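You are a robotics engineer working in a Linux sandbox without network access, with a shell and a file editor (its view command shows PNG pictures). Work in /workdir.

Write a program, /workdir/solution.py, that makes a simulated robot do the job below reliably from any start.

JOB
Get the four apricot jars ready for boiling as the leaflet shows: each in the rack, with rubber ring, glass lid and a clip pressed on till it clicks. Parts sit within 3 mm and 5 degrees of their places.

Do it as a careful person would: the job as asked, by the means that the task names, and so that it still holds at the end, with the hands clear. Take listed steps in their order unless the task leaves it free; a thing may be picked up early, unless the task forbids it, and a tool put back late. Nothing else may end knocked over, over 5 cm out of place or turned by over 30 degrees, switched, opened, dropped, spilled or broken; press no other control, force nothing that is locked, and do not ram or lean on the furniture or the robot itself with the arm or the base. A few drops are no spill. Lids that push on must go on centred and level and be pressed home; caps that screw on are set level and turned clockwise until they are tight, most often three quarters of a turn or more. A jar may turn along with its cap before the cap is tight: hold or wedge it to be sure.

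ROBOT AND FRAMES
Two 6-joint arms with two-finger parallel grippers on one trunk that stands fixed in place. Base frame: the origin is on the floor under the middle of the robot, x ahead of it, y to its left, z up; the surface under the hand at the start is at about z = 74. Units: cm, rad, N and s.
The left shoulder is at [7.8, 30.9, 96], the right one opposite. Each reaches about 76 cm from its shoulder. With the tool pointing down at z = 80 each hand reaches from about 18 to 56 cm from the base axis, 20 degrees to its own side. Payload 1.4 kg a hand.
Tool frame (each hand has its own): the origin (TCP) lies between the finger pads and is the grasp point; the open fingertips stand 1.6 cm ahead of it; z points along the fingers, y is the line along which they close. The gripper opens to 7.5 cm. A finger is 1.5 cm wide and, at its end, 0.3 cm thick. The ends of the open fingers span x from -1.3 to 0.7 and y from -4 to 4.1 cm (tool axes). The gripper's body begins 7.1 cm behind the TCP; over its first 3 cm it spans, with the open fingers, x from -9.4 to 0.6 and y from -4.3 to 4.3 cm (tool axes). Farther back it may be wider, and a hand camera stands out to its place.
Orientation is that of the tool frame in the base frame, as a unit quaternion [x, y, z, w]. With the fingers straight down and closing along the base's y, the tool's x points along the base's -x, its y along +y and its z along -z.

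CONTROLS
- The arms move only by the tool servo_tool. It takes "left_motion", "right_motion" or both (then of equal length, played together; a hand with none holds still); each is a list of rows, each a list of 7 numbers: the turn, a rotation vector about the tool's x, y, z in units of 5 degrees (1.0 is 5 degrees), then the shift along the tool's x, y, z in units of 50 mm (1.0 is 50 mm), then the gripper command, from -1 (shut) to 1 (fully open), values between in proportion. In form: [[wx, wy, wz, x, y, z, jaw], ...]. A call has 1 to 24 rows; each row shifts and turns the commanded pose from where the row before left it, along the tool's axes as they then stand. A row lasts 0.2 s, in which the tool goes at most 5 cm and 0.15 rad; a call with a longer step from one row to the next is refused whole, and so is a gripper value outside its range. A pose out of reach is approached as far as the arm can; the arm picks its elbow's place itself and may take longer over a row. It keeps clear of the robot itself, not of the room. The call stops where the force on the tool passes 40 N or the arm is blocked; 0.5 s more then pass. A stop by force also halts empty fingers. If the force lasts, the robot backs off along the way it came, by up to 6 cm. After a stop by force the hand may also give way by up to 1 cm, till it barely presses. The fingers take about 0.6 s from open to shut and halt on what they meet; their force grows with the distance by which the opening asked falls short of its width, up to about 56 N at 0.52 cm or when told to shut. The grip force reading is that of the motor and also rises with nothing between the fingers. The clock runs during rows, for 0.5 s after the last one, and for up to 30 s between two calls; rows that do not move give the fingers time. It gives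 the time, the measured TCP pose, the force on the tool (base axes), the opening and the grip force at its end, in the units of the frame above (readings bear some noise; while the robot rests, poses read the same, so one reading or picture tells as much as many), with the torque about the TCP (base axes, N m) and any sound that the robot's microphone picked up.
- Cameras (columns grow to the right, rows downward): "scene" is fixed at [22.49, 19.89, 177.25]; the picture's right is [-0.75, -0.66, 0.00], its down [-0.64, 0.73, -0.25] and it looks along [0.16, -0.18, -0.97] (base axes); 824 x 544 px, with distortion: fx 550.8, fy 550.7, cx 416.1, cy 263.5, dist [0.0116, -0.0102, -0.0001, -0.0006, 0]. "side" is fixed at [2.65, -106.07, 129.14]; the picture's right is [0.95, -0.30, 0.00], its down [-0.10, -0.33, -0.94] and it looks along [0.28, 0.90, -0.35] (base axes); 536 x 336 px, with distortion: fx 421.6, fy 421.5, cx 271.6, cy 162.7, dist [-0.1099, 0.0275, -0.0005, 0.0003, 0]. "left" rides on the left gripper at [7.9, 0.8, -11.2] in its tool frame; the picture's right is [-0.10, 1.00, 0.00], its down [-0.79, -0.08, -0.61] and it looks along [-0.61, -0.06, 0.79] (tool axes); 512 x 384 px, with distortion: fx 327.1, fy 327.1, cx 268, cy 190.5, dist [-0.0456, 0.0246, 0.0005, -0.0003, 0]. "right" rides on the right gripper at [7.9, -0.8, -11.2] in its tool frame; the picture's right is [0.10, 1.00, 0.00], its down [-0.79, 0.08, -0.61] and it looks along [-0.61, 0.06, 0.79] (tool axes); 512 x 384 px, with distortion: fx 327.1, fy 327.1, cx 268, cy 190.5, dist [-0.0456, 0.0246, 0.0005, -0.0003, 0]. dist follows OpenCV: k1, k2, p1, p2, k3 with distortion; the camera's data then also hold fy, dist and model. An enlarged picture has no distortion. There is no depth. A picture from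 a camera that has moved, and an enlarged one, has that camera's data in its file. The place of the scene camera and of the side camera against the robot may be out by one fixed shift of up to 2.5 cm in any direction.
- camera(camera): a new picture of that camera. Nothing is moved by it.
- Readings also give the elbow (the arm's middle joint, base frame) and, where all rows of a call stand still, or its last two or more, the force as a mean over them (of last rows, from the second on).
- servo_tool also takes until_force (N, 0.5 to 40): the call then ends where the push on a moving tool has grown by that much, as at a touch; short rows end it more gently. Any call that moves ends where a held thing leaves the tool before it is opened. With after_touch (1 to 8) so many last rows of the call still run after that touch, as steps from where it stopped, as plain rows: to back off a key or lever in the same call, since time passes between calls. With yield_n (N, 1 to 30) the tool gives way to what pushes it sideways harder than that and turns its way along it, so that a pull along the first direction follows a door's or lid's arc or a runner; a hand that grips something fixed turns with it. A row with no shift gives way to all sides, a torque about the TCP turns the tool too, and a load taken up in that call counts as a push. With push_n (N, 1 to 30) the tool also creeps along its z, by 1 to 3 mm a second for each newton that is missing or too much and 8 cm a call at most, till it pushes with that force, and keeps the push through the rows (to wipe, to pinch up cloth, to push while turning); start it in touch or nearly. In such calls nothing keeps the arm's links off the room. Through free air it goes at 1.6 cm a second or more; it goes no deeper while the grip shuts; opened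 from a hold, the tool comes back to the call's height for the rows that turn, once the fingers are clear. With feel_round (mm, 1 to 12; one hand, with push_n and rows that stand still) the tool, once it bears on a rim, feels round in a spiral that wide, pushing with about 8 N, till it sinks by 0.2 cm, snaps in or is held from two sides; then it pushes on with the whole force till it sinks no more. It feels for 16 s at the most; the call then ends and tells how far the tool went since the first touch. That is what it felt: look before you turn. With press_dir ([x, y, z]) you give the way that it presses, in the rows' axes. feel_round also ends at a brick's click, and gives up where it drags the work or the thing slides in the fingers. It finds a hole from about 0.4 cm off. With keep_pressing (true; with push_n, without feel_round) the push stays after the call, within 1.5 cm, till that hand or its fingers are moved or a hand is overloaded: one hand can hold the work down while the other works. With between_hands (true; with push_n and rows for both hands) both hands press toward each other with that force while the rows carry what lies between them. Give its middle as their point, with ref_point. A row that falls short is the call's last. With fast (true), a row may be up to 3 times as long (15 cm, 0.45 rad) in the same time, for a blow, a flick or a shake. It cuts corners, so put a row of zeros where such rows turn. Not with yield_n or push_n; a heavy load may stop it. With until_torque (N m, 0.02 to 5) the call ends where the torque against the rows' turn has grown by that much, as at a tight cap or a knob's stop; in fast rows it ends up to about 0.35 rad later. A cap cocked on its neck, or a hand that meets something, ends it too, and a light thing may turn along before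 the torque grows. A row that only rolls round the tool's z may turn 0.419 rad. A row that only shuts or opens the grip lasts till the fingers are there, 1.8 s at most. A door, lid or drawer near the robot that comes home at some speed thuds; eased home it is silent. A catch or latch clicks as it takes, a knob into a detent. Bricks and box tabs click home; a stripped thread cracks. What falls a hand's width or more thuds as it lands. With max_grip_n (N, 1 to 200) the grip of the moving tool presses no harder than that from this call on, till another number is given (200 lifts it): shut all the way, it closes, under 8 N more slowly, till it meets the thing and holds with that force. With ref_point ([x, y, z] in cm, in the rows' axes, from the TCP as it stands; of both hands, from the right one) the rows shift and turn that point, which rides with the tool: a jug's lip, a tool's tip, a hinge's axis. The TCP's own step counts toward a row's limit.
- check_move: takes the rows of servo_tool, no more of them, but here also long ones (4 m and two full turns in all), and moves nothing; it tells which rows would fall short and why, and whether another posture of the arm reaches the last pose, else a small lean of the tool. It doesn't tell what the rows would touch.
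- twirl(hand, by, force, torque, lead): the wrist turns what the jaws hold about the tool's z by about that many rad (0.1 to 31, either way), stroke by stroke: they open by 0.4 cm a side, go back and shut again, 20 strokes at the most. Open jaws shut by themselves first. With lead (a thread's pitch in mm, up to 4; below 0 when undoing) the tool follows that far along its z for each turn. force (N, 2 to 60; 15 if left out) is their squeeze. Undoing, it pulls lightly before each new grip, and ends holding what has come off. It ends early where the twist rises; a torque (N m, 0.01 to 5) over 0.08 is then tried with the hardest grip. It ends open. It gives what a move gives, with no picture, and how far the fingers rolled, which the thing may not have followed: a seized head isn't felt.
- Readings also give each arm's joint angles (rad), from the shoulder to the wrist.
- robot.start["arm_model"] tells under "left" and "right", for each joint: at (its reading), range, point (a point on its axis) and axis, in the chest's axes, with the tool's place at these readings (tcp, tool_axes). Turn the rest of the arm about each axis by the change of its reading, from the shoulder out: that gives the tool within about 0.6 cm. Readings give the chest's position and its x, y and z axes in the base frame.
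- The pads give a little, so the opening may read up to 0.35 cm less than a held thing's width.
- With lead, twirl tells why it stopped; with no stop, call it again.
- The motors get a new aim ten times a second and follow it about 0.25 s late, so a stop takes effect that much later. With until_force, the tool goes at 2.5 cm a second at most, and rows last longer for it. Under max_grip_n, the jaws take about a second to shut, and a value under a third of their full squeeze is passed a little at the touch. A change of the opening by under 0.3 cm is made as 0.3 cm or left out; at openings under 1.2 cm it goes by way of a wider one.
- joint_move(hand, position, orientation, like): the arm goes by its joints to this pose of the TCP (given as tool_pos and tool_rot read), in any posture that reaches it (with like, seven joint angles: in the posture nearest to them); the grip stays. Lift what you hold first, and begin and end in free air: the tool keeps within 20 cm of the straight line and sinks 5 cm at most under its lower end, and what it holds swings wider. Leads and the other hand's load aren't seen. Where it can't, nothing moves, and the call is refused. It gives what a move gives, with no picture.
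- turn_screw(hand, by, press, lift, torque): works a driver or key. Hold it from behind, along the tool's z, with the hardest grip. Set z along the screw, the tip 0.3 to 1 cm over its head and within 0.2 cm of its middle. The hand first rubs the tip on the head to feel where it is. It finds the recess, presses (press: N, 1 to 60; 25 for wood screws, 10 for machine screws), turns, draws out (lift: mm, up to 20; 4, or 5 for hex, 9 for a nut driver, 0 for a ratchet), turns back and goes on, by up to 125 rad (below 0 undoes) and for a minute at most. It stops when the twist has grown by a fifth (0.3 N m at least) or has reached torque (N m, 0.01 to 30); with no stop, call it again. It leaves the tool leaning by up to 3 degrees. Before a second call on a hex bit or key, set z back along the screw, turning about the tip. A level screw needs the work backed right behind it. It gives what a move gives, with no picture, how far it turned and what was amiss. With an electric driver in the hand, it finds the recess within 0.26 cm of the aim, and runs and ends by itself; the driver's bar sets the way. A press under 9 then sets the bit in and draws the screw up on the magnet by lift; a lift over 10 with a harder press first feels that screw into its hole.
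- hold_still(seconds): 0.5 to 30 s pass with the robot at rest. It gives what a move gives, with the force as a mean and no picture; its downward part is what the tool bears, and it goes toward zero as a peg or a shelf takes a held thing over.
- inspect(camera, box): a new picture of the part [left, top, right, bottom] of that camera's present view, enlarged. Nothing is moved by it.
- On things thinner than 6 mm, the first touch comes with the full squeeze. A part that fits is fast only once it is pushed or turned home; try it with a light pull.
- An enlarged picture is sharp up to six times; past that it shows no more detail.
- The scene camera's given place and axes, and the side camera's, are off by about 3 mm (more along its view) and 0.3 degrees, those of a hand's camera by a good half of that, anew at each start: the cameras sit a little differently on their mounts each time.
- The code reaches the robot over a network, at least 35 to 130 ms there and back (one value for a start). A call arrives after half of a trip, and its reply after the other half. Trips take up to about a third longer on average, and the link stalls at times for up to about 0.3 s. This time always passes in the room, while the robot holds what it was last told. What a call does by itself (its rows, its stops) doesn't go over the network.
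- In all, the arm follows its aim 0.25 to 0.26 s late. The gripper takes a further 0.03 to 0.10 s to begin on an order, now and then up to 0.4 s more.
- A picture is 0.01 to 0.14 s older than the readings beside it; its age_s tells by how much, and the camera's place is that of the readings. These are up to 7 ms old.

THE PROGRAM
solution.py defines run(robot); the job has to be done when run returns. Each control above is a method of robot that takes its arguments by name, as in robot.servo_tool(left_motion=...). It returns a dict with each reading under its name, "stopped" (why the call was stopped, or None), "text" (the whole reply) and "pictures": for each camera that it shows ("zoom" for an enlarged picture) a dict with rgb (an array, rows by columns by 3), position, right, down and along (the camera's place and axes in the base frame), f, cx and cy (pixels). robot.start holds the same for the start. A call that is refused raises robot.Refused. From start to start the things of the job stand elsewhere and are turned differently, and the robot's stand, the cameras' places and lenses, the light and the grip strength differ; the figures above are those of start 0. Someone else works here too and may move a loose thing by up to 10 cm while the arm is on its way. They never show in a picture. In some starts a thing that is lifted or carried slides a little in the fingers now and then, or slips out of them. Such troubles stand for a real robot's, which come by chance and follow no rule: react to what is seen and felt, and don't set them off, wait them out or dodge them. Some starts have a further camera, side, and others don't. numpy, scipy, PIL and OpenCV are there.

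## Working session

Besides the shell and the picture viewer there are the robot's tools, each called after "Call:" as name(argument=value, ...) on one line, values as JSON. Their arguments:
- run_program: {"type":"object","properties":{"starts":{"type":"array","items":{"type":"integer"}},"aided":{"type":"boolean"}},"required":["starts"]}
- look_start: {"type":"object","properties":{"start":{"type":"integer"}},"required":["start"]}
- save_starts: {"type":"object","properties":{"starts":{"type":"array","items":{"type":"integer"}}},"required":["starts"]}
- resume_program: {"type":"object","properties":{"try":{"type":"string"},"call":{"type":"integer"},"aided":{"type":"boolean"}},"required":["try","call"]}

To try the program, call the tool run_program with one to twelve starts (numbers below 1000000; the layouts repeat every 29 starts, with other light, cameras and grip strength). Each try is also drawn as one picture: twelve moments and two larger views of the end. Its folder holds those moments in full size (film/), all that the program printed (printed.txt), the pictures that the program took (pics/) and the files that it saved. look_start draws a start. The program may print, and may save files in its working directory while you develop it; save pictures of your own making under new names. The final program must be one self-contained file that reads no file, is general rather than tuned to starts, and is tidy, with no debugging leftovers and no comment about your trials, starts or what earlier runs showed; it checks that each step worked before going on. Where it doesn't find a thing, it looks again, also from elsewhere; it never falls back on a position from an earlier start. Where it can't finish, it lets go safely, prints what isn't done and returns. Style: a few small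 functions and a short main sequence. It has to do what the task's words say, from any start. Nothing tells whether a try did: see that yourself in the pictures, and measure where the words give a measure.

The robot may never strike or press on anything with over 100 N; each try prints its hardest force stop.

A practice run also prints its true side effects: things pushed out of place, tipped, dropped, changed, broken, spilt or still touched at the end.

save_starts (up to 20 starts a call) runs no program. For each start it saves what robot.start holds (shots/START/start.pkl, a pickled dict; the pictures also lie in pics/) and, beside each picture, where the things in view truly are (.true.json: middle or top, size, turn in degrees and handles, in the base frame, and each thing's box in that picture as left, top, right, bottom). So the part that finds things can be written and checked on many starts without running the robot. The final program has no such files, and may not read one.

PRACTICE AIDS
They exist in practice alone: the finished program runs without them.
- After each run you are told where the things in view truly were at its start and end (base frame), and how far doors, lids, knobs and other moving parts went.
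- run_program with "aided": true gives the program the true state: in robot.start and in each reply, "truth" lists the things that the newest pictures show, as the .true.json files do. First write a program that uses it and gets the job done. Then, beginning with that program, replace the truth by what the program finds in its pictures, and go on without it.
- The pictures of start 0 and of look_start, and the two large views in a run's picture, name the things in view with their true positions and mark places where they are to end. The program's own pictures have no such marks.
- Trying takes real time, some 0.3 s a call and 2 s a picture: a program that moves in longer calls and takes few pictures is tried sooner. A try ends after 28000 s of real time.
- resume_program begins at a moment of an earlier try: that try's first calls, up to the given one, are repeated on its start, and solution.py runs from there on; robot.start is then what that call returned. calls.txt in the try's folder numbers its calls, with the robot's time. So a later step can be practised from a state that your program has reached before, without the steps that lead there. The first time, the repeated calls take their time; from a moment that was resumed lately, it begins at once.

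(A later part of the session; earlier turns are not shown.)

```bash
cd /workdir && wc -l src/*.py && cat src/p3_arm.py
```

```text
  131 src/p1_geom.py
  109 src/p2_rack.py
  293 src/p3_arm.py
   94 src/p4_room.py
  196 src/p5_see.py
  242 src/p6_survey.py
  274 src/p7_plan.py
  464 src/p8_skills.py
   44 src/p9_main.py
 1847 total


# ---------------------------------------------------------------- the arms

SHOULDER_OUT, UPPER_ARM, FOREARM, WRIST = 2.0, 26.4, np.array([-6.0, 0, 24.5]), 7.4
HAND = np.array([4.4, 0, 16.63])
LOWEST = np.array([-2.4, -1.45, 0.45, -1.47, -1.47, -2.0])
HIGHEST = np.array([2.4, 1.98, 2.95, 1.47, 1.47, 2.0])
FRICTION = np.array([0.005, 0.026, 0.019, 0.016, 0.014, 0.012])
LEAD_RANGE = np.array([0.006, 0.018, 0.014, 0.022, 0.012, 0.012])
BREAKAWAY = np.array([0.015, 0.03, 0.035, 0, 0, 0])
# How far a joint may be expected from its aim when it was told to stay, and when it was told to move.
AT_REST = np.array([0.0007, 0.001, 0.003, 0.005, 0.005, 0.005])
ON_THE_MOVE = np.array([0.004, 0.008, 0.014, 0.01, 0.01, 0.01])
STIFFNESS = np.array([80, 80, 80, 13, 13, 13])
WRIST_TORQUE, JAR_WEIGHT = 1.6, 2.5
STROKE = [1, 3, 4, 5]
OPEN = 7.5
# Expected size of the errors: joint zeros, sag, backlash, place of the arm, turn and shift of the hand.
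ERROR_SIZE = np.r_[[0.02, 0.04, 0.04, 0.05, 0.05, 0.05], [0.01] * 5, [0.002] * 6, [1.5, 1.5, 0.7], [0.01] * 3, [0.15] * 3]


def forward(u, base):
    R = rot(Z * u[0])
    p = base + R @ X * SHOULDER_OUT
    for angle, link in zip(u[1:4], (Z * UPPER_ARM, FOREARM, Z * WRIST)):
        R = R @ rot(Y * angle)
        p = p + R @ link
    R = R @ rot(X * u[4]) @ rot(Z * u[5])
    return pose(R, p + R @ HAND)


def inverse(T, base):
    """Joint angles for a tool pose, or None if it is too far."""
    w = T[:3, 3] - T[:3, :3] @ HAND - base
    swing = heading(w)
    R = rot(-Z * swing) @ T[:3, :3]
    pitch = np.arctan2(R[0, 2], R[2, 2]) % (2 * np.pi)
    r, z = np.hypot(*w[:2]) - SHOULDER_OUT - WRIST * np.sin(pitch), w[2] - WRIST * np.cos(pitch)
    fore = norm(FOREARM)
    bend = (r * r + z * z - UPPER_ARM ** 2 - fore ** 2) / (2 * UPPER_ARM * fore)
    if abs(bend) > 1:
        return None
    shoulder = np.arctan2(r, z) - np.arctan2(fore * np.sqrt(1 - bend ** 2), UPPER_ARM + fore * bend)
    elbow = np.arccos(bend) - np.arctan2(FOREARM[0], FOREARM[2])
    return np.array([swing, shoulder, elbow, pitch - shoulder - elbow,
                     -np.arcsin(np.clip(R[1, 2], -1, 1)), np.arctan2(R[1, 0], R[1, 1])])


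def bending(u, slack, error):
    """How far the links stand from the motors' angles."""
    upper, fore, hand = np.sin(np.cumsum(u[1:4]) - [0, 0.24, 0])
    sideways = np.sin(u[4]) * np.cos(u[1:4].sum())
    sag = error[6:11]
    return (error[:6] + error[11:17] * slack
            + [0, sag[0] * (upper - 0.5) + sag[1] * (fore - 1), sag[2] * (fore - 1), sag[3] * hand, sag[4] * sideways, 0])


class Arm:
    """One arm. Its poses are true poses in the room, not the motors' readings."""

    def __init__(self, robot, side):
        self.robot, self.side = robot, side
        self.base = np.array(robot.start["chest position"]) + robot.start["arm_model"][side]["point"][0]
        self.base[2] = robot.start["chest position"][2]
        self.error = np.zeros(len(ERROR_SIZE))
        self.sightings = []
        self.way, self.slack = np.zeros(6, int), np.zeros(6)
        self.lead = np.outer([0, 1, -1], FRICTION)  # indexed by a joint's way: at rest, forward, backward
        self.asked, self.white, self.snapped = OPEN, np.zeros(3), False
        self.load, self.grip, self.source, self.other = None, None, None, None
        self.take(robot.start)
        self.command, self.unsure = self.read, True
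        self.wide = View(robot.start["pictures"][side])
        self.mount = inv(self.read) @ self.wide.given

    def take(self, reply):
        """Note the readings. The joint angles are refined by the tool's pose, which reads finer."""
        self.reply, self.width = reply, reply[self.side + "_width"]
        self.snapped |= "snap" in reply["text"]
        self.read = pose(Rotation.from_quat(reply[self.side + "_tool_rot"]).as_matrix(), reply[self.side + "_tool_pos"])
        sign = 1 if self.side == "right" else -1
        self.u = (np.delete(reply[self.side + "_joint angles"], 2) - np.eye(6)[4] * np.pi / 2) * [sign, 1, 1, 1, sign, sign]
        self.steady(self.u, 0.004)

    def steady(self, expected, spread):
        """Weigh the pose's reading, which bears noise, against the expected joint angles, unless the two are far apart."""
        def errors(change):
            gap = inv(self.read) @ forward(self.u + change, self.base)
            return np.r_[gap[:3, 3] / 0.05, rotvec(gap) / 0.001, (self.u + change - expected) / spread]

        change = step_to_zero(errors, 6)
        self.u = self.u + change * (norm(errors(change)[:3]) < 6)

    def model(self, u, slack, error):
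        return forward(u + bending(u, slack, error), self.base + error[17:20]) @ pose(rot(error[20:23]), error[23:26])

    @property
    def T(self):
        return self.model(self.u, self.slack, self.error)

    def solve(self, T, margin=0.0):
        """Motor angles that put the tool at T, or None."""
        error = self.error
        u = inverse(T @ inv(pose(rot(error[20:23]), error[23:26])), self.base + error[17:20])
        if u is None:
            return None
        u = u - bending(u - error[:6], self.slack, error)
        return u if (u > LOWEST + margin).all() and (u < HIGHEST - margin).all() else None

    def misfit(self, sighting, error):
        u, slack, seen, root = sighting
        gap = seen @ self.model(u, slack, error) @ self.mount
        return root @ np.r_[cv2.Rodrigues(gap[:3, :3])[0].ravel(), gap[:3, 3]]

    def learn(self, camera, weight):
        """Refit the arm's errors to one more sighting of its camera's true pose; False if that is far off the others."""
        if self.sightings and norm((camera - self.T @ self.mount)[:2, 3]) > 1.2:
            return False
        spread = inv(weight) + np.diag([0.0015] * 3 + [0.06] * 3) ** 2
        self.sightings.append((self.u, self.slack, inv(camera), np.linalg.cholesky(inv(spread)).T))
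        self.error = least_squares(lambda error: np.concatenate([error / ERROR_SIZE] + [self.misfit(s, error) for s in self.sightings]),
                                   self.error, x_scale=ERROR_SIZE, max_nfev=6).x
        return True

    def look(self, points=None):
        """A picture from the hand's camera, enlarged on the given points."""
        self.wide.T = self.T @ self.mount
        if points is None:
            return View(self.robot.camera(camera=self.side)["pictures"][self.side], self.wide.T, self.white)
        return View(self.robot.inspect(camera=self.side, box=self.wide.box(points))["pictures"]["zoom"], self.wide.T, self.white)

    def sees(self, T, points, border):
        """Which points the hand's camera has in its picture, and not behind a held lid, with the tool at T."""
        view = View(self.wide.picture, T @ self.mount)
        pixels = view.project(points)
        if self.load and self.load.kind == "lid":
            lid = apply(T, self.load.middle)
            return view.inside(pixels, border) & (norm(view.at_height(pixels, lid[2]) - lid, axis=1) > RIM)
        return view.inside(pixels, border)

    def line(self, start, goal, speed):
        """Joint angles along a straight line, or else a curve within reach, that starts and ends gently."""
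        A, B = forward(start, self.base), forward(goal, self.base)
        spin = (goal[0] - goal[5]) - (start[0] - start[5])
        spin += wrap(heading(B[:3, 1]) - heading(A[:3, 1]) - spin) if abs(A[2, 1]) + abs(B[2, 1]) < 0.7 else 0
        level = pose(rot(-Z * spin) @ B[:3, :3], B[:3, 3])
        length = max(norm(B[:3, 3] - A[:3, 3]), 36 * np.hypot(spin, norm(rotvec(inv(A) @ level))), 25 * np.abs(goal - start).max())
        count = int(1.3 * length / speed) + 2
        steps = np.arange(1, count + 1) / count
        steps -= 0.8 * np.sin(2 * np.pi * steps) / (2 * np.pi) * min(1.0, 4 / count + 0.3)
        path = []
        for t in steps:
            T = between(A, level, t)
            path.append(inverse(pose(rot(Z * spin * t) @ T[:3, :3], T[:3, 3]), self.base))
        low, high = np.minimum(LOWEST, start) - 0.04, np.maximum(HIGHEST, start) + 0.04
        if any(u is None or (u < low).any() or (u > high).any() for u in path):
            return [start + t * (goal - start) for t in steps]
        return path

    def send(self, poses, **options):
        """Lead the commanded pose through poses; tells whether the robot stopped short."""
        jaw = 2 * self.asked / OPEN - 1
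        rows = []
        for goal in poses:
            start, step = self.command, inv(self.command) @ goal
            parts = int(max(norm(step[:3, 3]) / 4.8, norm(rotvec(step)) / 0.145)) + 1
            for k in range(parts):
                T = between(start, goal, (k + 1) / parts)
                step, self.command = inv(self.command) @ T, T
                rows.append([float(v) for v in (*rotvec(step) / (5 * DEG), *step[:3, 3] / 5, jaw)])
        for k in range(0, len(rows), 24):
            self.take(self.robot.servo_tool(**{self.side + "_motion": rows[k:k + 24]}, **options))
            stopped = self.reply["stopped"] or "out of reach" in self.reply["text"]
            if stopped:
                self.other.take(self.reply)
                for arm in (self, self.other):
                    arm.command, arm.unsure = arm.read, True
                return stopped
        return False

    def levers(self, u, point):
        """How far (m a rad) each joint moves a point of the hand."""
        places = np.array([apply(forward(u + 1e-4 * nudge, self.base), point) for nudge in np.eye(7, 6)])
        return (places[:6] - places[6]) / 1e-2

    def led(self, u, way):
        """The command that brings the joints to u in these ways, against their friction and a jar's weight."""
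        lead = self.lead[way, range(6)]
        lead[1] *= 0.35 + norm((forward(u, self.base)[:3, 3] - self.base)[:2]) / 65
        if self.load and self.load.kind == "jar":
            lead += JAR_WEIGHT * self.levers(u, self.load.middle)[:, 2] / STIFFNESS
        lead[2] = max(lead[2], 0.3 - u[2])
        return forward(u + lead, self.base)

    def follow(self, path):
        """Run along joint angles, and learn from a short, free move how far the commands have to lead."""
        start, last, way, run, poses = self.u, self.u, self.way * [1, 0, 0, 1, 1, 1], np.zeros(6), []
        for u in path:
            step = np.where(np.abs(u - last) > 0.0007, u - last, 0)
            run = np.where(step * way < 0, 0, run) + np.abs(step)
            way, last = np.where(step == 0, way, np.sign(step)).astype(int), last + step
            poses.append(self.led(last, way))
        stopped = self.send(poses + poses[-1:])
        if not stopped:
            self.steady(last, np.where(run > 0, ON_THE_MOVE, AT_REST))
        self.slack = np.where((way != 0) & ((np.abs(self.u - start) > 0.002) | (run > 0.02)), way, self.slack)
        if not self.unsure and len(path) <= 6 and last[1] - self.u[1] < 0.015:
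            telling = np.where(way == 0, self.way == 0, run > BREAKAWAY)
            lead = self.lead[way, range(6)] + 0.6 * telling * np.clip(last - self.u, -0.014, 0.014)
            self.lead[way, range(6)] = way * FRICTION + np.clip(lead - way * FRICTION, -LEAD_RANGE, LEAD_RANGE)
        self.way = way
        return stopped

    def path(self, goals, speed=3.5):
        """Joint angles along straight lines through the goals (speed in cm a row)."""
        path = [self.u]
        for T in goals:
            u = self.solve(T, -0.04)
            if u is None:
                raise Trouble("the %s hand cannot reach %s" % (self.side, T[:3, 3].round(1)))
            path += self.line(path[-1], u, speed)
        return path[1:]

    def go(self, *goals, speed=3.5):
        return self.follow(self.path(goals, speed))

    def bend(self, start, T, point, joints):
        """Angles that bring a point of the hand to its place at T by the given joints alone."""
        u, level = start.copy(), [1, 1, 1 in joints]
        for _ in range(3):
            slack = np.where(np.abs(u - start) > 0.002, np.sign(u - start), self.slack)

            def gap(change):
                now = self.model(u + change @ np.eye(6)[joints], slack, self.error)
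                return np.r_[(apply(T, point) - apply(now, point)) * level,
                             cv2.Rodrigues(T[:3, :3] @ now[:3, :3].T)[0].ravel() * [1, 1, 5]]

            u[joints] += step_to_zero(gap, len(joints))
        return u

    def above(self, T, point, height):
        """The pose from which a stroke of that height ends at T."""
        u = self.solve(T, -0.04)
        if u is None:
            raise Trouble("the %s hand cannot reach %s" % (self.side, T[:3, 3].round(1)))
        u = self.bend(u, shift(Z * height) @ T, point, STROKE)
        return self.model(np.clip(u, LOWEST, HIGHEST), self.slack, self.error)

    def skew(self, T, point):
        """By how much the hand would stand askew at T after a stroke."""
        return norm(rotvec(inv(T) @ self.model(self.bend(self.u, T, point, STROKE), self.slack, self.error)))

    def stroke(self, T, point=(0, 0, 0), speed=1.0):
        """A short, exact way up or down. The elbow sticks and slips in small moves, so it stays put."""
        change = self.bend(self.u, T, point, STROKE) - self.u
        change[(change * self.way < 0) & (np.abs(change) < 0.003)] = 0
        count = int(norm(self.miss(T, point)) / speed) + 1
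        return self.follow([self.u + change * (k + 1) / count for k in range(count)])

    def trim(self, T, point=(0, 0, 0), within=0.07, tries=4):
        """Take out what is left of the level miss with the wrist alone."""
        for _ in range(tries):
            if norm(self.miss(T, point)[:2]) < within and abs(rotvec(T @ inv(self.T))[2]) < 1.0 * DEG:
                break
            self.follow([self.bend(self.u, T, point, STROKE[1:])])

    def bear(self, start, point, forces):
        """Push down with a point of the hand, each soft joint led past its start by its share of the force.
        A push that is too much for the wrist is slanted along the hand."""
        levers, poses = self.levers(start, point), []
        for force in forces:
            torques = levers @ (-Z * force)
            excess = torques[3:5] - np.clip(torques[3:5], -WRIST_TORQUE, WRIST_TORQUE)
            torques -= levers[:, :2] @ np.linalg.solve(levers[3:5, :2], excess)
            poses.append(forward(start + self.lead[0] + torques / STIFFNESS, self.base))
        return self.send(poses)

    def miss(self, T, point=(0, 0, 0)):
        return apply(T, point) - apply(self.T, point)

    def jaws(self, width, force=200, rows=1):
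        self.asked, before = float(np.clip(width, 0, OPEN)), self.u
        self.send([self.command] * rows, max_grip_n=force)
        self.steady(before, AT_REST)

    def resync(self):
        """In free air, after a stop: command the present pose outright, so that the command is known again."""
        if self.unsure:
            with contextlib.suppress(self.robot.Refused):
                self.take(self.robot.joint_move(hand=self.side, position=self.command[:3, 3].tolist(),
                                                orientation=Rotation.from_matrix(self.command[:3, :3]).as_quat().tolist()))
                self.unsure = False
```

```bash
cd /workdir && cat src/p8_skills.py
```

```text
# ---------------------------------------------------------------- getting to know the arms

SIGHTINGS = 7
TELLING = np.array([1.5, 1.5, 1.5, 1, 1, 0.6])
SEARCH_SPOTS = np.array([(x, y, MAT) for x, y in [(24, 26), (24, -2), (24, -26), (45, -25), (62, -15), (45, 5), (62, 25), (45, 40)]])


def park(room, arm):
    if room.rack is None:
        arm.resync()
        arm.go(PARK[arm.side])
    elif norm(arm.miss(PARK[arm.side])) > 6:
        travel(room, arm, PARK[arm.side])


def find_fingers(arm):
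    """Correct the camera's mount by where the open fingers show in its picture."""
    tips = search(arm.look(apply(arm.T, CUBE * [1, 4.8, 2])), "fingers", [arm.T], 0.8, [0.003] * 3 + [0.4] * 3)
    if tips.score > 0.45:
        arm.mount = inv(tips.T) @ arm.T @ arm.mount


def outlooks(room, arm, spot):
    """Roomy poses from which the hand's camera sees a spot, with their joint angles."""
    obstacles, found = room.obstacles(), []
    for yaw, back, z, lean in itertools.product(YAWS, (0, 7, 14, 22, 30), (88, 95), (-0.15, 0.1, 0.35, 0.6)):
        T = aim(yaw, lean, spot * [1, 1, 0] + rot(Z * yaw) @ [-back, 0, z])
        u = arm.solve(T, 0.2)
        if u is not None and arm.sees(T, spot, 70) and min(clearance(T, OPEN, obstacles)) > 5:
            found.append((u, T))
    return found


def overview(arm, options, spot):
    """The outlook that shows most of a spot's surroundings, and from as near above as may be."""
    return max(options, key=lambda option: 40 * arm.sees(option[1], spot + circle(14, 0), 0).mean()
               - norm((option[1] @ arm.mount)[:2, 3] - spot[:2]) - 3 * abs(option[0][5]))


def sight_rack(room, arm, trust):
    """The hand camera's true pose and its weight, judged by the rack's holes; None if too few show."""
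    view = arm.look(apply(room.rack, circle(12 if arm.sightings else 17, 0)))
    match = match_holes(view, room.rack, trust)
    if match is None or len(match[0]) < 12:
        return None
    arm.white = white_of(view, room.rack) if not arm.sightings else arm.white
    return camera_from_holes(view, room.rack, *match)


def calibrate(room, arm):
    """Learn the arm's errors from looks at the rack out of postures that differ as much as they can.
    Where the looks disagree, it begins anew."""
    find_fingers(arm)
    options, visited, odd = outlooks(room, arm, room.rack[:3, 3]), [], 0
    while options and len(arm.sightings) < SIGHTINGS and len(visited) < 2 * SIGHTINGS + 2:
        if arm.sightings:
            u, T = max(options, key=lambda option: min(norm((option[0] - other) * TELLING) for other in visited))
        else:
            u, T = overview(arm, options, room.rack[:3, 3])
        options = [option for option in options if norm(option[0] - u) > 0.2]
        visited.append(u)
        with contextlib.suppress(Trouble):
            travel(room, arm, T)
            sighting = sight_rack(room, arm, 1.0 if arm.sightings else 0.2)
            odd += sighting is not None and not arm.learn(*sighting)
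        if odd == 2:
            arm.sightings, arm.error, odd = [], 0 * arm.error, 0
    park(room, arm)


def look_around(room):
    """Search with the hands' cameras for what the fixed camera does not show."""
    for spot in SEARCH_SPOTS:
        arm = room.left if spot[1] > 0 else room.right
        options = outlooks(room, arm, spot) if any(map(room.missing, KINDS)) else []
        if options:
            with contextlib.suppress(Trouble):
                park(room, arm.other)
                travel(room, arm, overview(arm, options, spot)[1])
                room.scan(arm, arm.look(), 2)


# ---------------------------------------------------------------- taking and setting down

LYING = {"jar": [np.eye(3), rot(Y * np.pi / 2), rot(X * np.pi / 2)], "ring": [np.eye(3)], "lid": [np.eye(3)], "clip": [rot(X * roll * DEG) for roll in (0, 65, 90, -65, -90, 180)]}
DROP = {"jar": -0.2, "ring": 1.05, "lid": 0.1, "clip": 0.1}
IN_VIEW = {"jar": 0.75, "ring": 1.0, "lid": 1.0, "clip": 1.0}
GATE = {"jar": 3.6, "ring": 1.5, "lid": 1.8, "clip": 3.0}
TIP = np.array([0.1, 0, 1.55])


def close_up(arm, kind, T):
    return arm.look(Thing(kind, T).middle + CUBE * [4.3, 4.3, 4.5 if kind == "jar" else 2])


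def locate(arm, kind, T, within=1.5, others=()):
    """The thing expected at T, or else in one of the other poses, as the hand's camera sees it from here.
    None if two pictures do not show it."""
    for _ in range(2):
        view = close_up(arm, kind, T)
        thing = search(view, kind, [T], within, CLOSELY)
        if len(others) and thing.score < 0.45:
            thing = likeliest_of([thing, search(view, kind, [T, *others], within, FREELY)])
        if thing.score > SURE:
            return thing
    return None


def expect(arm, thing, within):
    seen = locate(arm, thing.kind, thing.T, within)
    if seen is None:
        raise Trouble("a %s is not where it was seen" % thing.kind)
    return seen


def vantage(room, arm, hover, points, share):
    """The nearest pose behind or before a hover from which the hand's camera sees that share of the points."""
    ahead, obstacles = unit((hover @ arm.mount)[:3, 2] * [1, 1, 0]), cKDTree(room.obstacles())

    def rate(T):
        way = norm(T - hover)
        free = way == 0 or arm.solve(T, 0.03) is not None and leeway(arm, T, obstacles) > 1.2
        return min(arm.sees(T, points, 8).mean(), share) - 0.015 * way - (not free)

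    return best([shift(Z * up - ahead * back) @ hover for back in range(-4, 21, 2) for up in (0, 4)], rate)[1]


def sink(arm, T, point, height):
    """From a hover, bring a point of the hand to that height straight above where T has it."""
    for limit in (1.5 * DEG, 2.3 * DEG):
        if arm.skew(T, point) > limit:
            arm.go(arm.above(T, point, max(height + 1.5, -arm.miss(T, point)[2])))
    above = arm.above(T, point, height)
    stopped = arm.stroke(above, point)
    arm.trim(above, point)
    return stopped


def lower(arm, T, point, gate):
    """Straight down from a hover till the point of the hand is where T has it, lined up at the gate's height."""
    stopped = sink(arm, T, point, gate) or arm.stroke(T, point, speed=0.7)
    if not stopped and arm.miss(T, point)[2] < -0.15:
        stopped = arm.stroke(T, point)
    if stopped or arm.miss(T, point)[2] < -0.6:
        raise Trouble("the %s hand met something on its way down" % arm.side)
    arm.trim(T, point, tries=2)


def rise(arm, height, point=(0, 0, 0)):
    arm.stroke(shift(Z * height) @ arm.T, point, speed=1.5)
    arm.resync()


def sits(thing, seat, play):
    """Whether a thing is level and down in its seat, and no farther than play from its middle."""
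    off = thing.middle - Thing(thing.kind, seat).middle
    return norm(off[:2]) < play and abs(off[2]) < 0.85 and thing.tilt < 4.5 * DEG


def found_seated(room, thing):
    """Note a thing as seated if it turns out to sit in a holder that was left in doubt."""
    for holder in list(room.touched):
        if room.due(holder) == thing.kind != "clip" and sits(thing, room.seat(thing.kind, holder), 0.7):
            room.settle(thing, holder)
    return thing.holder is not None


def approach(room, arm, thing, T, pad):
    """Hover over a thing with the hand at T in its frame; tells whether it lies as was thought."""
    travel(room, arm, vantage(room, arm, arm.above(thing.T @ T, pad, HOVER), thing.points, IN_VIEW[thing.kind]))
    turns = [R for R in rests(thing.kind) if thing.kind == "clip" or R[:, 2] @ thing.T[:3, 2] > 0.5]
    seen = locate(arm, thing.kind, thing.T, 2.5, [resting(thing.kind, R, thing.foot) for R in turns])
    if seen is None or any(clash(seen, other) for other in room.things if other is not thing):
        room.distrust(thing)
        raise Trouble("a %s is not where it was seen" % thing.kind)
    change, thing.T, thing.score = inv(thing.T) @ seen.T, seen.T, seen.score
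    return not found_seated(room, thing) and norm(change[:3, 3]) < 2 and norm(rotvec(change)) < 14 * DEG


def open_gap(arm, ring, grip):
    """Push a ring against its peg, so that a finger fits in on the other side."""
    lower(arm, ring.T @ astride(grip), grip.pad, 2.0)
    arm.jaws(5.8, rows=2)
    arm.jaws(6.6)
    rise(arm, 3.0, grip.pad)
    arm.jaws(grip.opening)
    arm.go(arm.above(ring.T @ grip.T, grip.pad, 4.5))
    arm.stroke(arm.above(ring.T @ grip.T, grip.pad, 2.5), grip.pad)
    ring.T = expect(arm, ring, 1.5).T


def take_hold(room, arm, thing, grip):
    """Shut the fingers on a thing; from here on it is the arm's load."""
    arm.jaws(0, grip.force)
    if not grip.widths[0] < arm.width < grip.widths[1]:
        arm.jaws(grip.opening, rows=2)
        room.distrust(thing)
        raise Trouble("the fingers missed a %s" % thing.kind)
    held = inv(arm.T) @ thing.T
    if thing.kind == "clip":
        across = held[:3, np.abs(held[1, :3]).argmax()]
        held = shift(grip.pad) @ turn(np.cross(across, Y) * np.sign(across[1])) @ shift(-grip.pad) @ held
    arm.source = thing
    arm.load, arm.grip = Thing(thing.kind, shift(-Y * apply(held @ grip.T, grip.pad)[1]) @ held), grip
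    room.things = [other for other in room.things if other is not thing]


def pick(room, arm, thing, grip):
    """Lift a thing; False if it lay otherwise than was thought, so that the move has to be planned again."""
    arm.jaws(OPEN if thing.kind == "ring" else grip.opening)
    if not approach(room, arm, thing, astride(grip) if thing.kind == "ring" else grip.T, grip.pad):
        return False
    if thing.kind == "ring":
        open_gap(arm, thing, grip)
        if found_seated(room, thing):
            return False
    elif thing.kind != "jar":
        sink(arm, thing.T @ grip.T, grip.pad, 3.0)
        thing.T = (locate(arm, thing.kind, thing.T, 1.0) or thing).T
    lower(arm, thing.T @ grip.T, grip.pad, 1.5 if thing.kind == "ring" else 2.5)
    take_hold(room, arm, thing, grip)
    rise(arm, 4.0, grip.pad)
    return True


def draw_nearer(room, lid):
    """Slide a lid that lies too far for a grip towards the shoulder, with the shut fingers pressed on its top."""
    arm = min((room.left, room.right), key=lambda arm: norm(arm.base - lid.middle))
    inward, obstacles = unit((arm.base - lid.middle) * [1, 1, 0]), room.obstacles(lid)
    touches = [aim(heading(-inward), lean, lid.middle + inward + Z * 0.6) @ turn(Z * roll) @ shift(-TIP)
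               for lean in LEANS for roll in (0, 0.8, -0.8, 1.5, -1.5)]
    rating, T = best(touches, lambda T: ease(room, arm, T, 0, obstacles) + T[2, 2] ** 2)
    if rating == -np.inf:
        raise Trouble("a lid is out of reach")
    park(room, arm.other)
    arm.jaws(OPEN)
    before = lid.middle
    approach(room, arm, lid, inv(lid.T) @ T, TIP)
    T = shift(lid.middle - before) @ T
    arm.jaws(0, 10)
    lower(arm, T, TIP, 2.0)
    arm.go(shift(-Z * 2.5) @ T, shift(inward * 5.5 - Z * 2.5) @ T, speed=1)
    rise(arm, HOVER, TIP)
    lid.T = shift(inward * 4.5) @ lid.T


def check_load(arm):
    """See how the load sits in the fingers now."""
    load, T, pad = arm.load, arm.T, shift(arm.grip.pad)
    view = close_up(arm, load.kind, T @ load.T)
    slides = ([np.eye(4)] + [shift(way) for way in (0.6 * X, -0.6 * X, -0.6 * Z, 0.6 * Z, 1.2 * Z)]
              + [pad @ turn(axis * angle) @ inv(pad) for axis in ([Y, X] if load.kind == "ring" else [Y])
                 for angle in (0.2, -0.2, 0.45, -0.45)])
    fits = [fit(view, load.kind, T @ slide @ load.T, [0.05, 0.08, 0.05, 0.3, 0.08, 0.3], T[:3, :3]) for slide in slides]
    seen = max(fits, key=lambda thing: thing.score + 0.03 * (thing is fits[0]))
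    if seen.score < 0.17 or seen.colour < 0.06 or arm.width < arm.grip.widths[0]:
        raise Trouble("a %s has slipped in the fingers" % load.kind)
    load.T = inv(T) @ seen.T


def hold_over(room, arm, goal):
    travel(room, arm, arm.above(goal @ inv(arm.load.T), arm.load.T[:3, 3], HOVER + (arm.load.kind == "clip")))
    check_load(arm)


def carry(room, arm, goals):
    """Bring the load over the handiest of the goals, and return that one."""
    rating, goal = best_goal(room, arm, arm.load, arm.load.T, arm.grip.opening, goals)
    if rating == -np.inf:
        raise Trouble("the %s cannot be set down as it is held" % arm.load.kind)
    hold_over(room, arm, goal)
    return goal


def release(room, arm):
    """Let go of the load and rise; it is a loose thing again."""
    thing = Thing(arm.load.kind, arm.T @ arm.load.T, 1.0)
    arm.jaws(max(arm.grip.opening, 1.6), rows=2)
    arm.load = None
    room.things.append(thing)
    rise(arm, HOVER - 0.5, arm.grip.pad)
    return thing


def set_down(room, arm, goals):
    goal = carry(room, arm, goals)
    lower(arm, goal @ inv(arm.load.T), arm.load.T[:3, 3], 2.5)
    thing = release(room, arm)
    thing.T = settled(thing.kind, goal)


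def hand_over(room, holder):
    """Pass the clip from the right hand to the left, which takes it across its legs; returns its goals."""
    giver, taker = room.right, room.left
    check_load(giver)
    grip, goals = plan_take(room, holder)
    travel(room, giver, plan_meeting(room, grip))
    check_load(giver)
    clip = Thing("clip", giver.T @ giver.load.T)
    taker.jaws(OPEN)
    travel(room, taker, taker.above(clip.T @ grip.T, grip.pad, HOVER))
    clip = expect(taker, clip, 2.5)
    sink(taker, clip.T @ grip.T, grip.pad, 3.5)
    clip = expect(taker, clip, 1.0)
    lower(taker, clip.T @ grip.T, grip.pad, 2.5)
    take_hold(room, taker, clip, grip)
    giver.jaws(4.0, rows=2)
    giver.load = None
    giver.go(giver.T @ BACK_OUT, speed=2)
    park(room, giver)
    return goals


# ---------------------------------------------------------------- putting the jars together

def true_seat(room, arm, kind, holder):
    """The seat's place as the hand's camera shows it: by the rack's holes for a jar, else by the part below."""
    seat = room.seat(kind, holder)[:3, 3]
    if kind == "jar":
        travel(room, arm, vantage(room, arm, arm.T, apply(room.rack, DISC), 0.6))
        sighting = sight_rack(room, arm, 0.3)
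        place = sighting and apply(arm.T @ arm.mount @ inv(sighting[0]), seat)
    else:
        below = room.stack(holder)[-1]
        if kind == "lid":
            travel(room, arm, vantage(room, arm, arm.T, below.points, 0.55))
        seen, top = locate(arm, below.kind, below.T, 1.0), JAR_TOP * (below.kind == "jar")
        place = apply(seen.T, Z * top) + Z * (SEAT[kind] - SEAT[below.kind] - top) if seen and seen.tilt < 5.5 * DEG else None
    if place is None or norm(place - seat) > 1.3:
        room.doubt(holder)
        raise Trouble("the seat for a %s is not where it was" % kind)
    return place


def press(arm):
    """Push the held clip straight down, harder and harder, till it is heard to snap on; then let up."""
    point = arm.load.T[:3, 3]
    arm.stroke(shift(-Z * 0.8) @ arm.T, point)
    start, touch = arm.u, arm.T
    for force in range(5, 30, 3):
        stopped = arm.bear(start, point, [force] * 3)
        if arm.snapped or stopped or norm(arm.miss(touch, point)[:2]) > 0.5 + 0.025 * force:
            break
    arm.bear(start, point, force * (not stopped) * np.array([0.6, 0.3, 0.1, 0, 0]))


def slip_over(arm, T):
    """Lower the held clip till it hovers just over the lid's middle; False if a leg lands on the lid's edge."""
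    hooks = apply(arm.load.T, -Z * 2.1)
    sink(arm, T, hooks, GATE["clip"])
    halfway = arm.above(T, hooks, 1.1)
    if arm.stroke(halfway, hooks, speed=0.7) or arm.miss(halfway, hooks)[2] < -0.6:
        return False
    close = shift(Z * 0.4) @ T
    arm.stroke(close, arm.load.T[:3, 3])
    arm.trim(close, arm.load.T[:3, 3], tries=3)
    return True


def snap_on(room, arm, holder, goal):
    """Line the clip up from close above and press it on. It only takes in the lid's very middle."""
    arm.snapped, nudge = False, np.zeros(3)
    along, across = iter([0, 0.15, -0.15, 0.28, -0.28]), iter([0, 0.2, -0.2])
    while np.isfinite(nudge).all():
        sink(arm, goal @ inv(arm.load.T), arm.load.T[:3, 3], GATE["clip"] + 0.5)
        check_load(arm)
        goal = pose(goal[:3, :3], true_seat(room, arm, "clip", holder))
        if slip_over(arm, goal @ shift(nudge) @ inv(arm.load.T)):
            press(arm)
            nudge[1] = next(across, np.nan)
        else:
            nudge[0] = next(along, np.nan)
        if arm.snapped:
            return
        rise(arm, GATE["clip"] + 1.0 + (goal - arm.T @ arm.load.T)[2, 3], arm.load.T[:3, 3])
    raise Trouble("a clip did not snap on")


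def seat_load(room, arm, holder):
    """Bring the load down into its seat, a clip till it snaps on; returns its pose there."""
    kind = arm.load.kind
    goal = carry(room, arm, turned(room.seat(kind, holder), kind))
    goal = pose(goal[:3, :3], true_seat(room, arm, kind, holder))
    if norm((goal - arm.T @ arm.load.T)[:2, 3]) > 1.6:
        hold_over(room, arm, goal)
    room.touched.add(holder)
    if kind == "clip":
        snap_on(room, arm, holder, goal)
    else:
        lower(arm, shift(Z * DROP[kind]) @ goal @ inv(arm.load.T), arm.load.T[:3, 3], GATE[kind])
    return goal


def install(room, arm, holder):
    """Put the load in its seat and check that it sits there. If it lies askew it counts as loose."""
    goal = seat_load(room, arm, holder)
    thing = release(room, arm)
    if thing.kind != "clip":
        travel(room, arm, vantage(room, arm, arm.T, thing.points, IN_VIEW[thing.kind]))
        leaning = [resting(thing.kind, R, Thing(thing.kind, goal).foot) for R in rests(thing.kind)[:9]]
        seen = locate(arm, thing.kind, goal, 1.5, leaning)
        if seen is None:
            raise Trouble("a %s is not where it was put" % thing.kind)
        thing.T = seen.T
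    if thing.kind == "clip" or sits(thing, goal, 0.8 if thing.kind == "jar" else 0.4):
        room.settle(thing, holder)


def advance(room, kind, holder):
    """Make one move towards getting a thing of that kind into the holder."""
    if not room.loose(kind):
        room.mirages = []
        raise Trouble("no %s is in sight" % kind)
    move = plan(room, kind, holder)
    if move is None and kind == "lid":
        return draw_nearer(room, room.loose(kind)[0])
    if move is None:
        raise Trouble("no %s can be taken" % kind)
    park(room, move.arm.other)
    if not pick(room, move.arm, move.thing, move.grip):
        return
    arm, goals = (move.arm, move.goals) if move.goals else (room.left, hand_over(room, holder))
    if norm(goals[0][:3, 3] - room.seat(kind, holder)[:3, 3]) < 1:
        install(room, arm, holder)
    else:
        set_down(room, arm, goals)


def clear_hand(room, arm):
    """Get a hand empty and out of the way."""
    if arm.T[2, 3] < 92:
        arm.jaws(arm.asked)
        rise(arm, 6.5)
    if arm.load and arm.width < arm.grip.widths[0]:
        arm.load = None
    if arm.load:
        with contextlib.suppress(Trouble):
            check_load(arm)
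        put_aside(room, arm)
    park(room, arm)


def clear_hands(room):
    """Clear the right hand first, unless the left one is in its way."""
    with contextlib.suppress(Trouble):
        clear_hand(room, room.right)
    clear_hand(room, room.left)
    clear_hand(room, room.right)


def put_aside(room, arm):
    """Set the load down on a free spot, as near as may be to where it came from."""
    load = arm.load
    lie = [rot(Z * yaw) @ R for yaw in YAWS for R in LYING[load.kind]]
    for spot in itertools.islice(free_spots(room, load, arm.source.middle[:2]), 20):
        rating, goal = best_goal(room, arm, load, load.T, arm.grip.opening, [resting(load.kind, R, spot) for R in lie])
        if rating > -np.inf:
            travel(room, arm, arm.above(goal @ inv(load.T), load.T[:3, 3], 4))
            arm.stroke(goal @ inv(load.T), load.T[:3, 3], speed=0.7)
            release(room, arm)
            return
    raise Trouble("there is no place for the %s in the %s hand" % (load.kind, arm.side))
```

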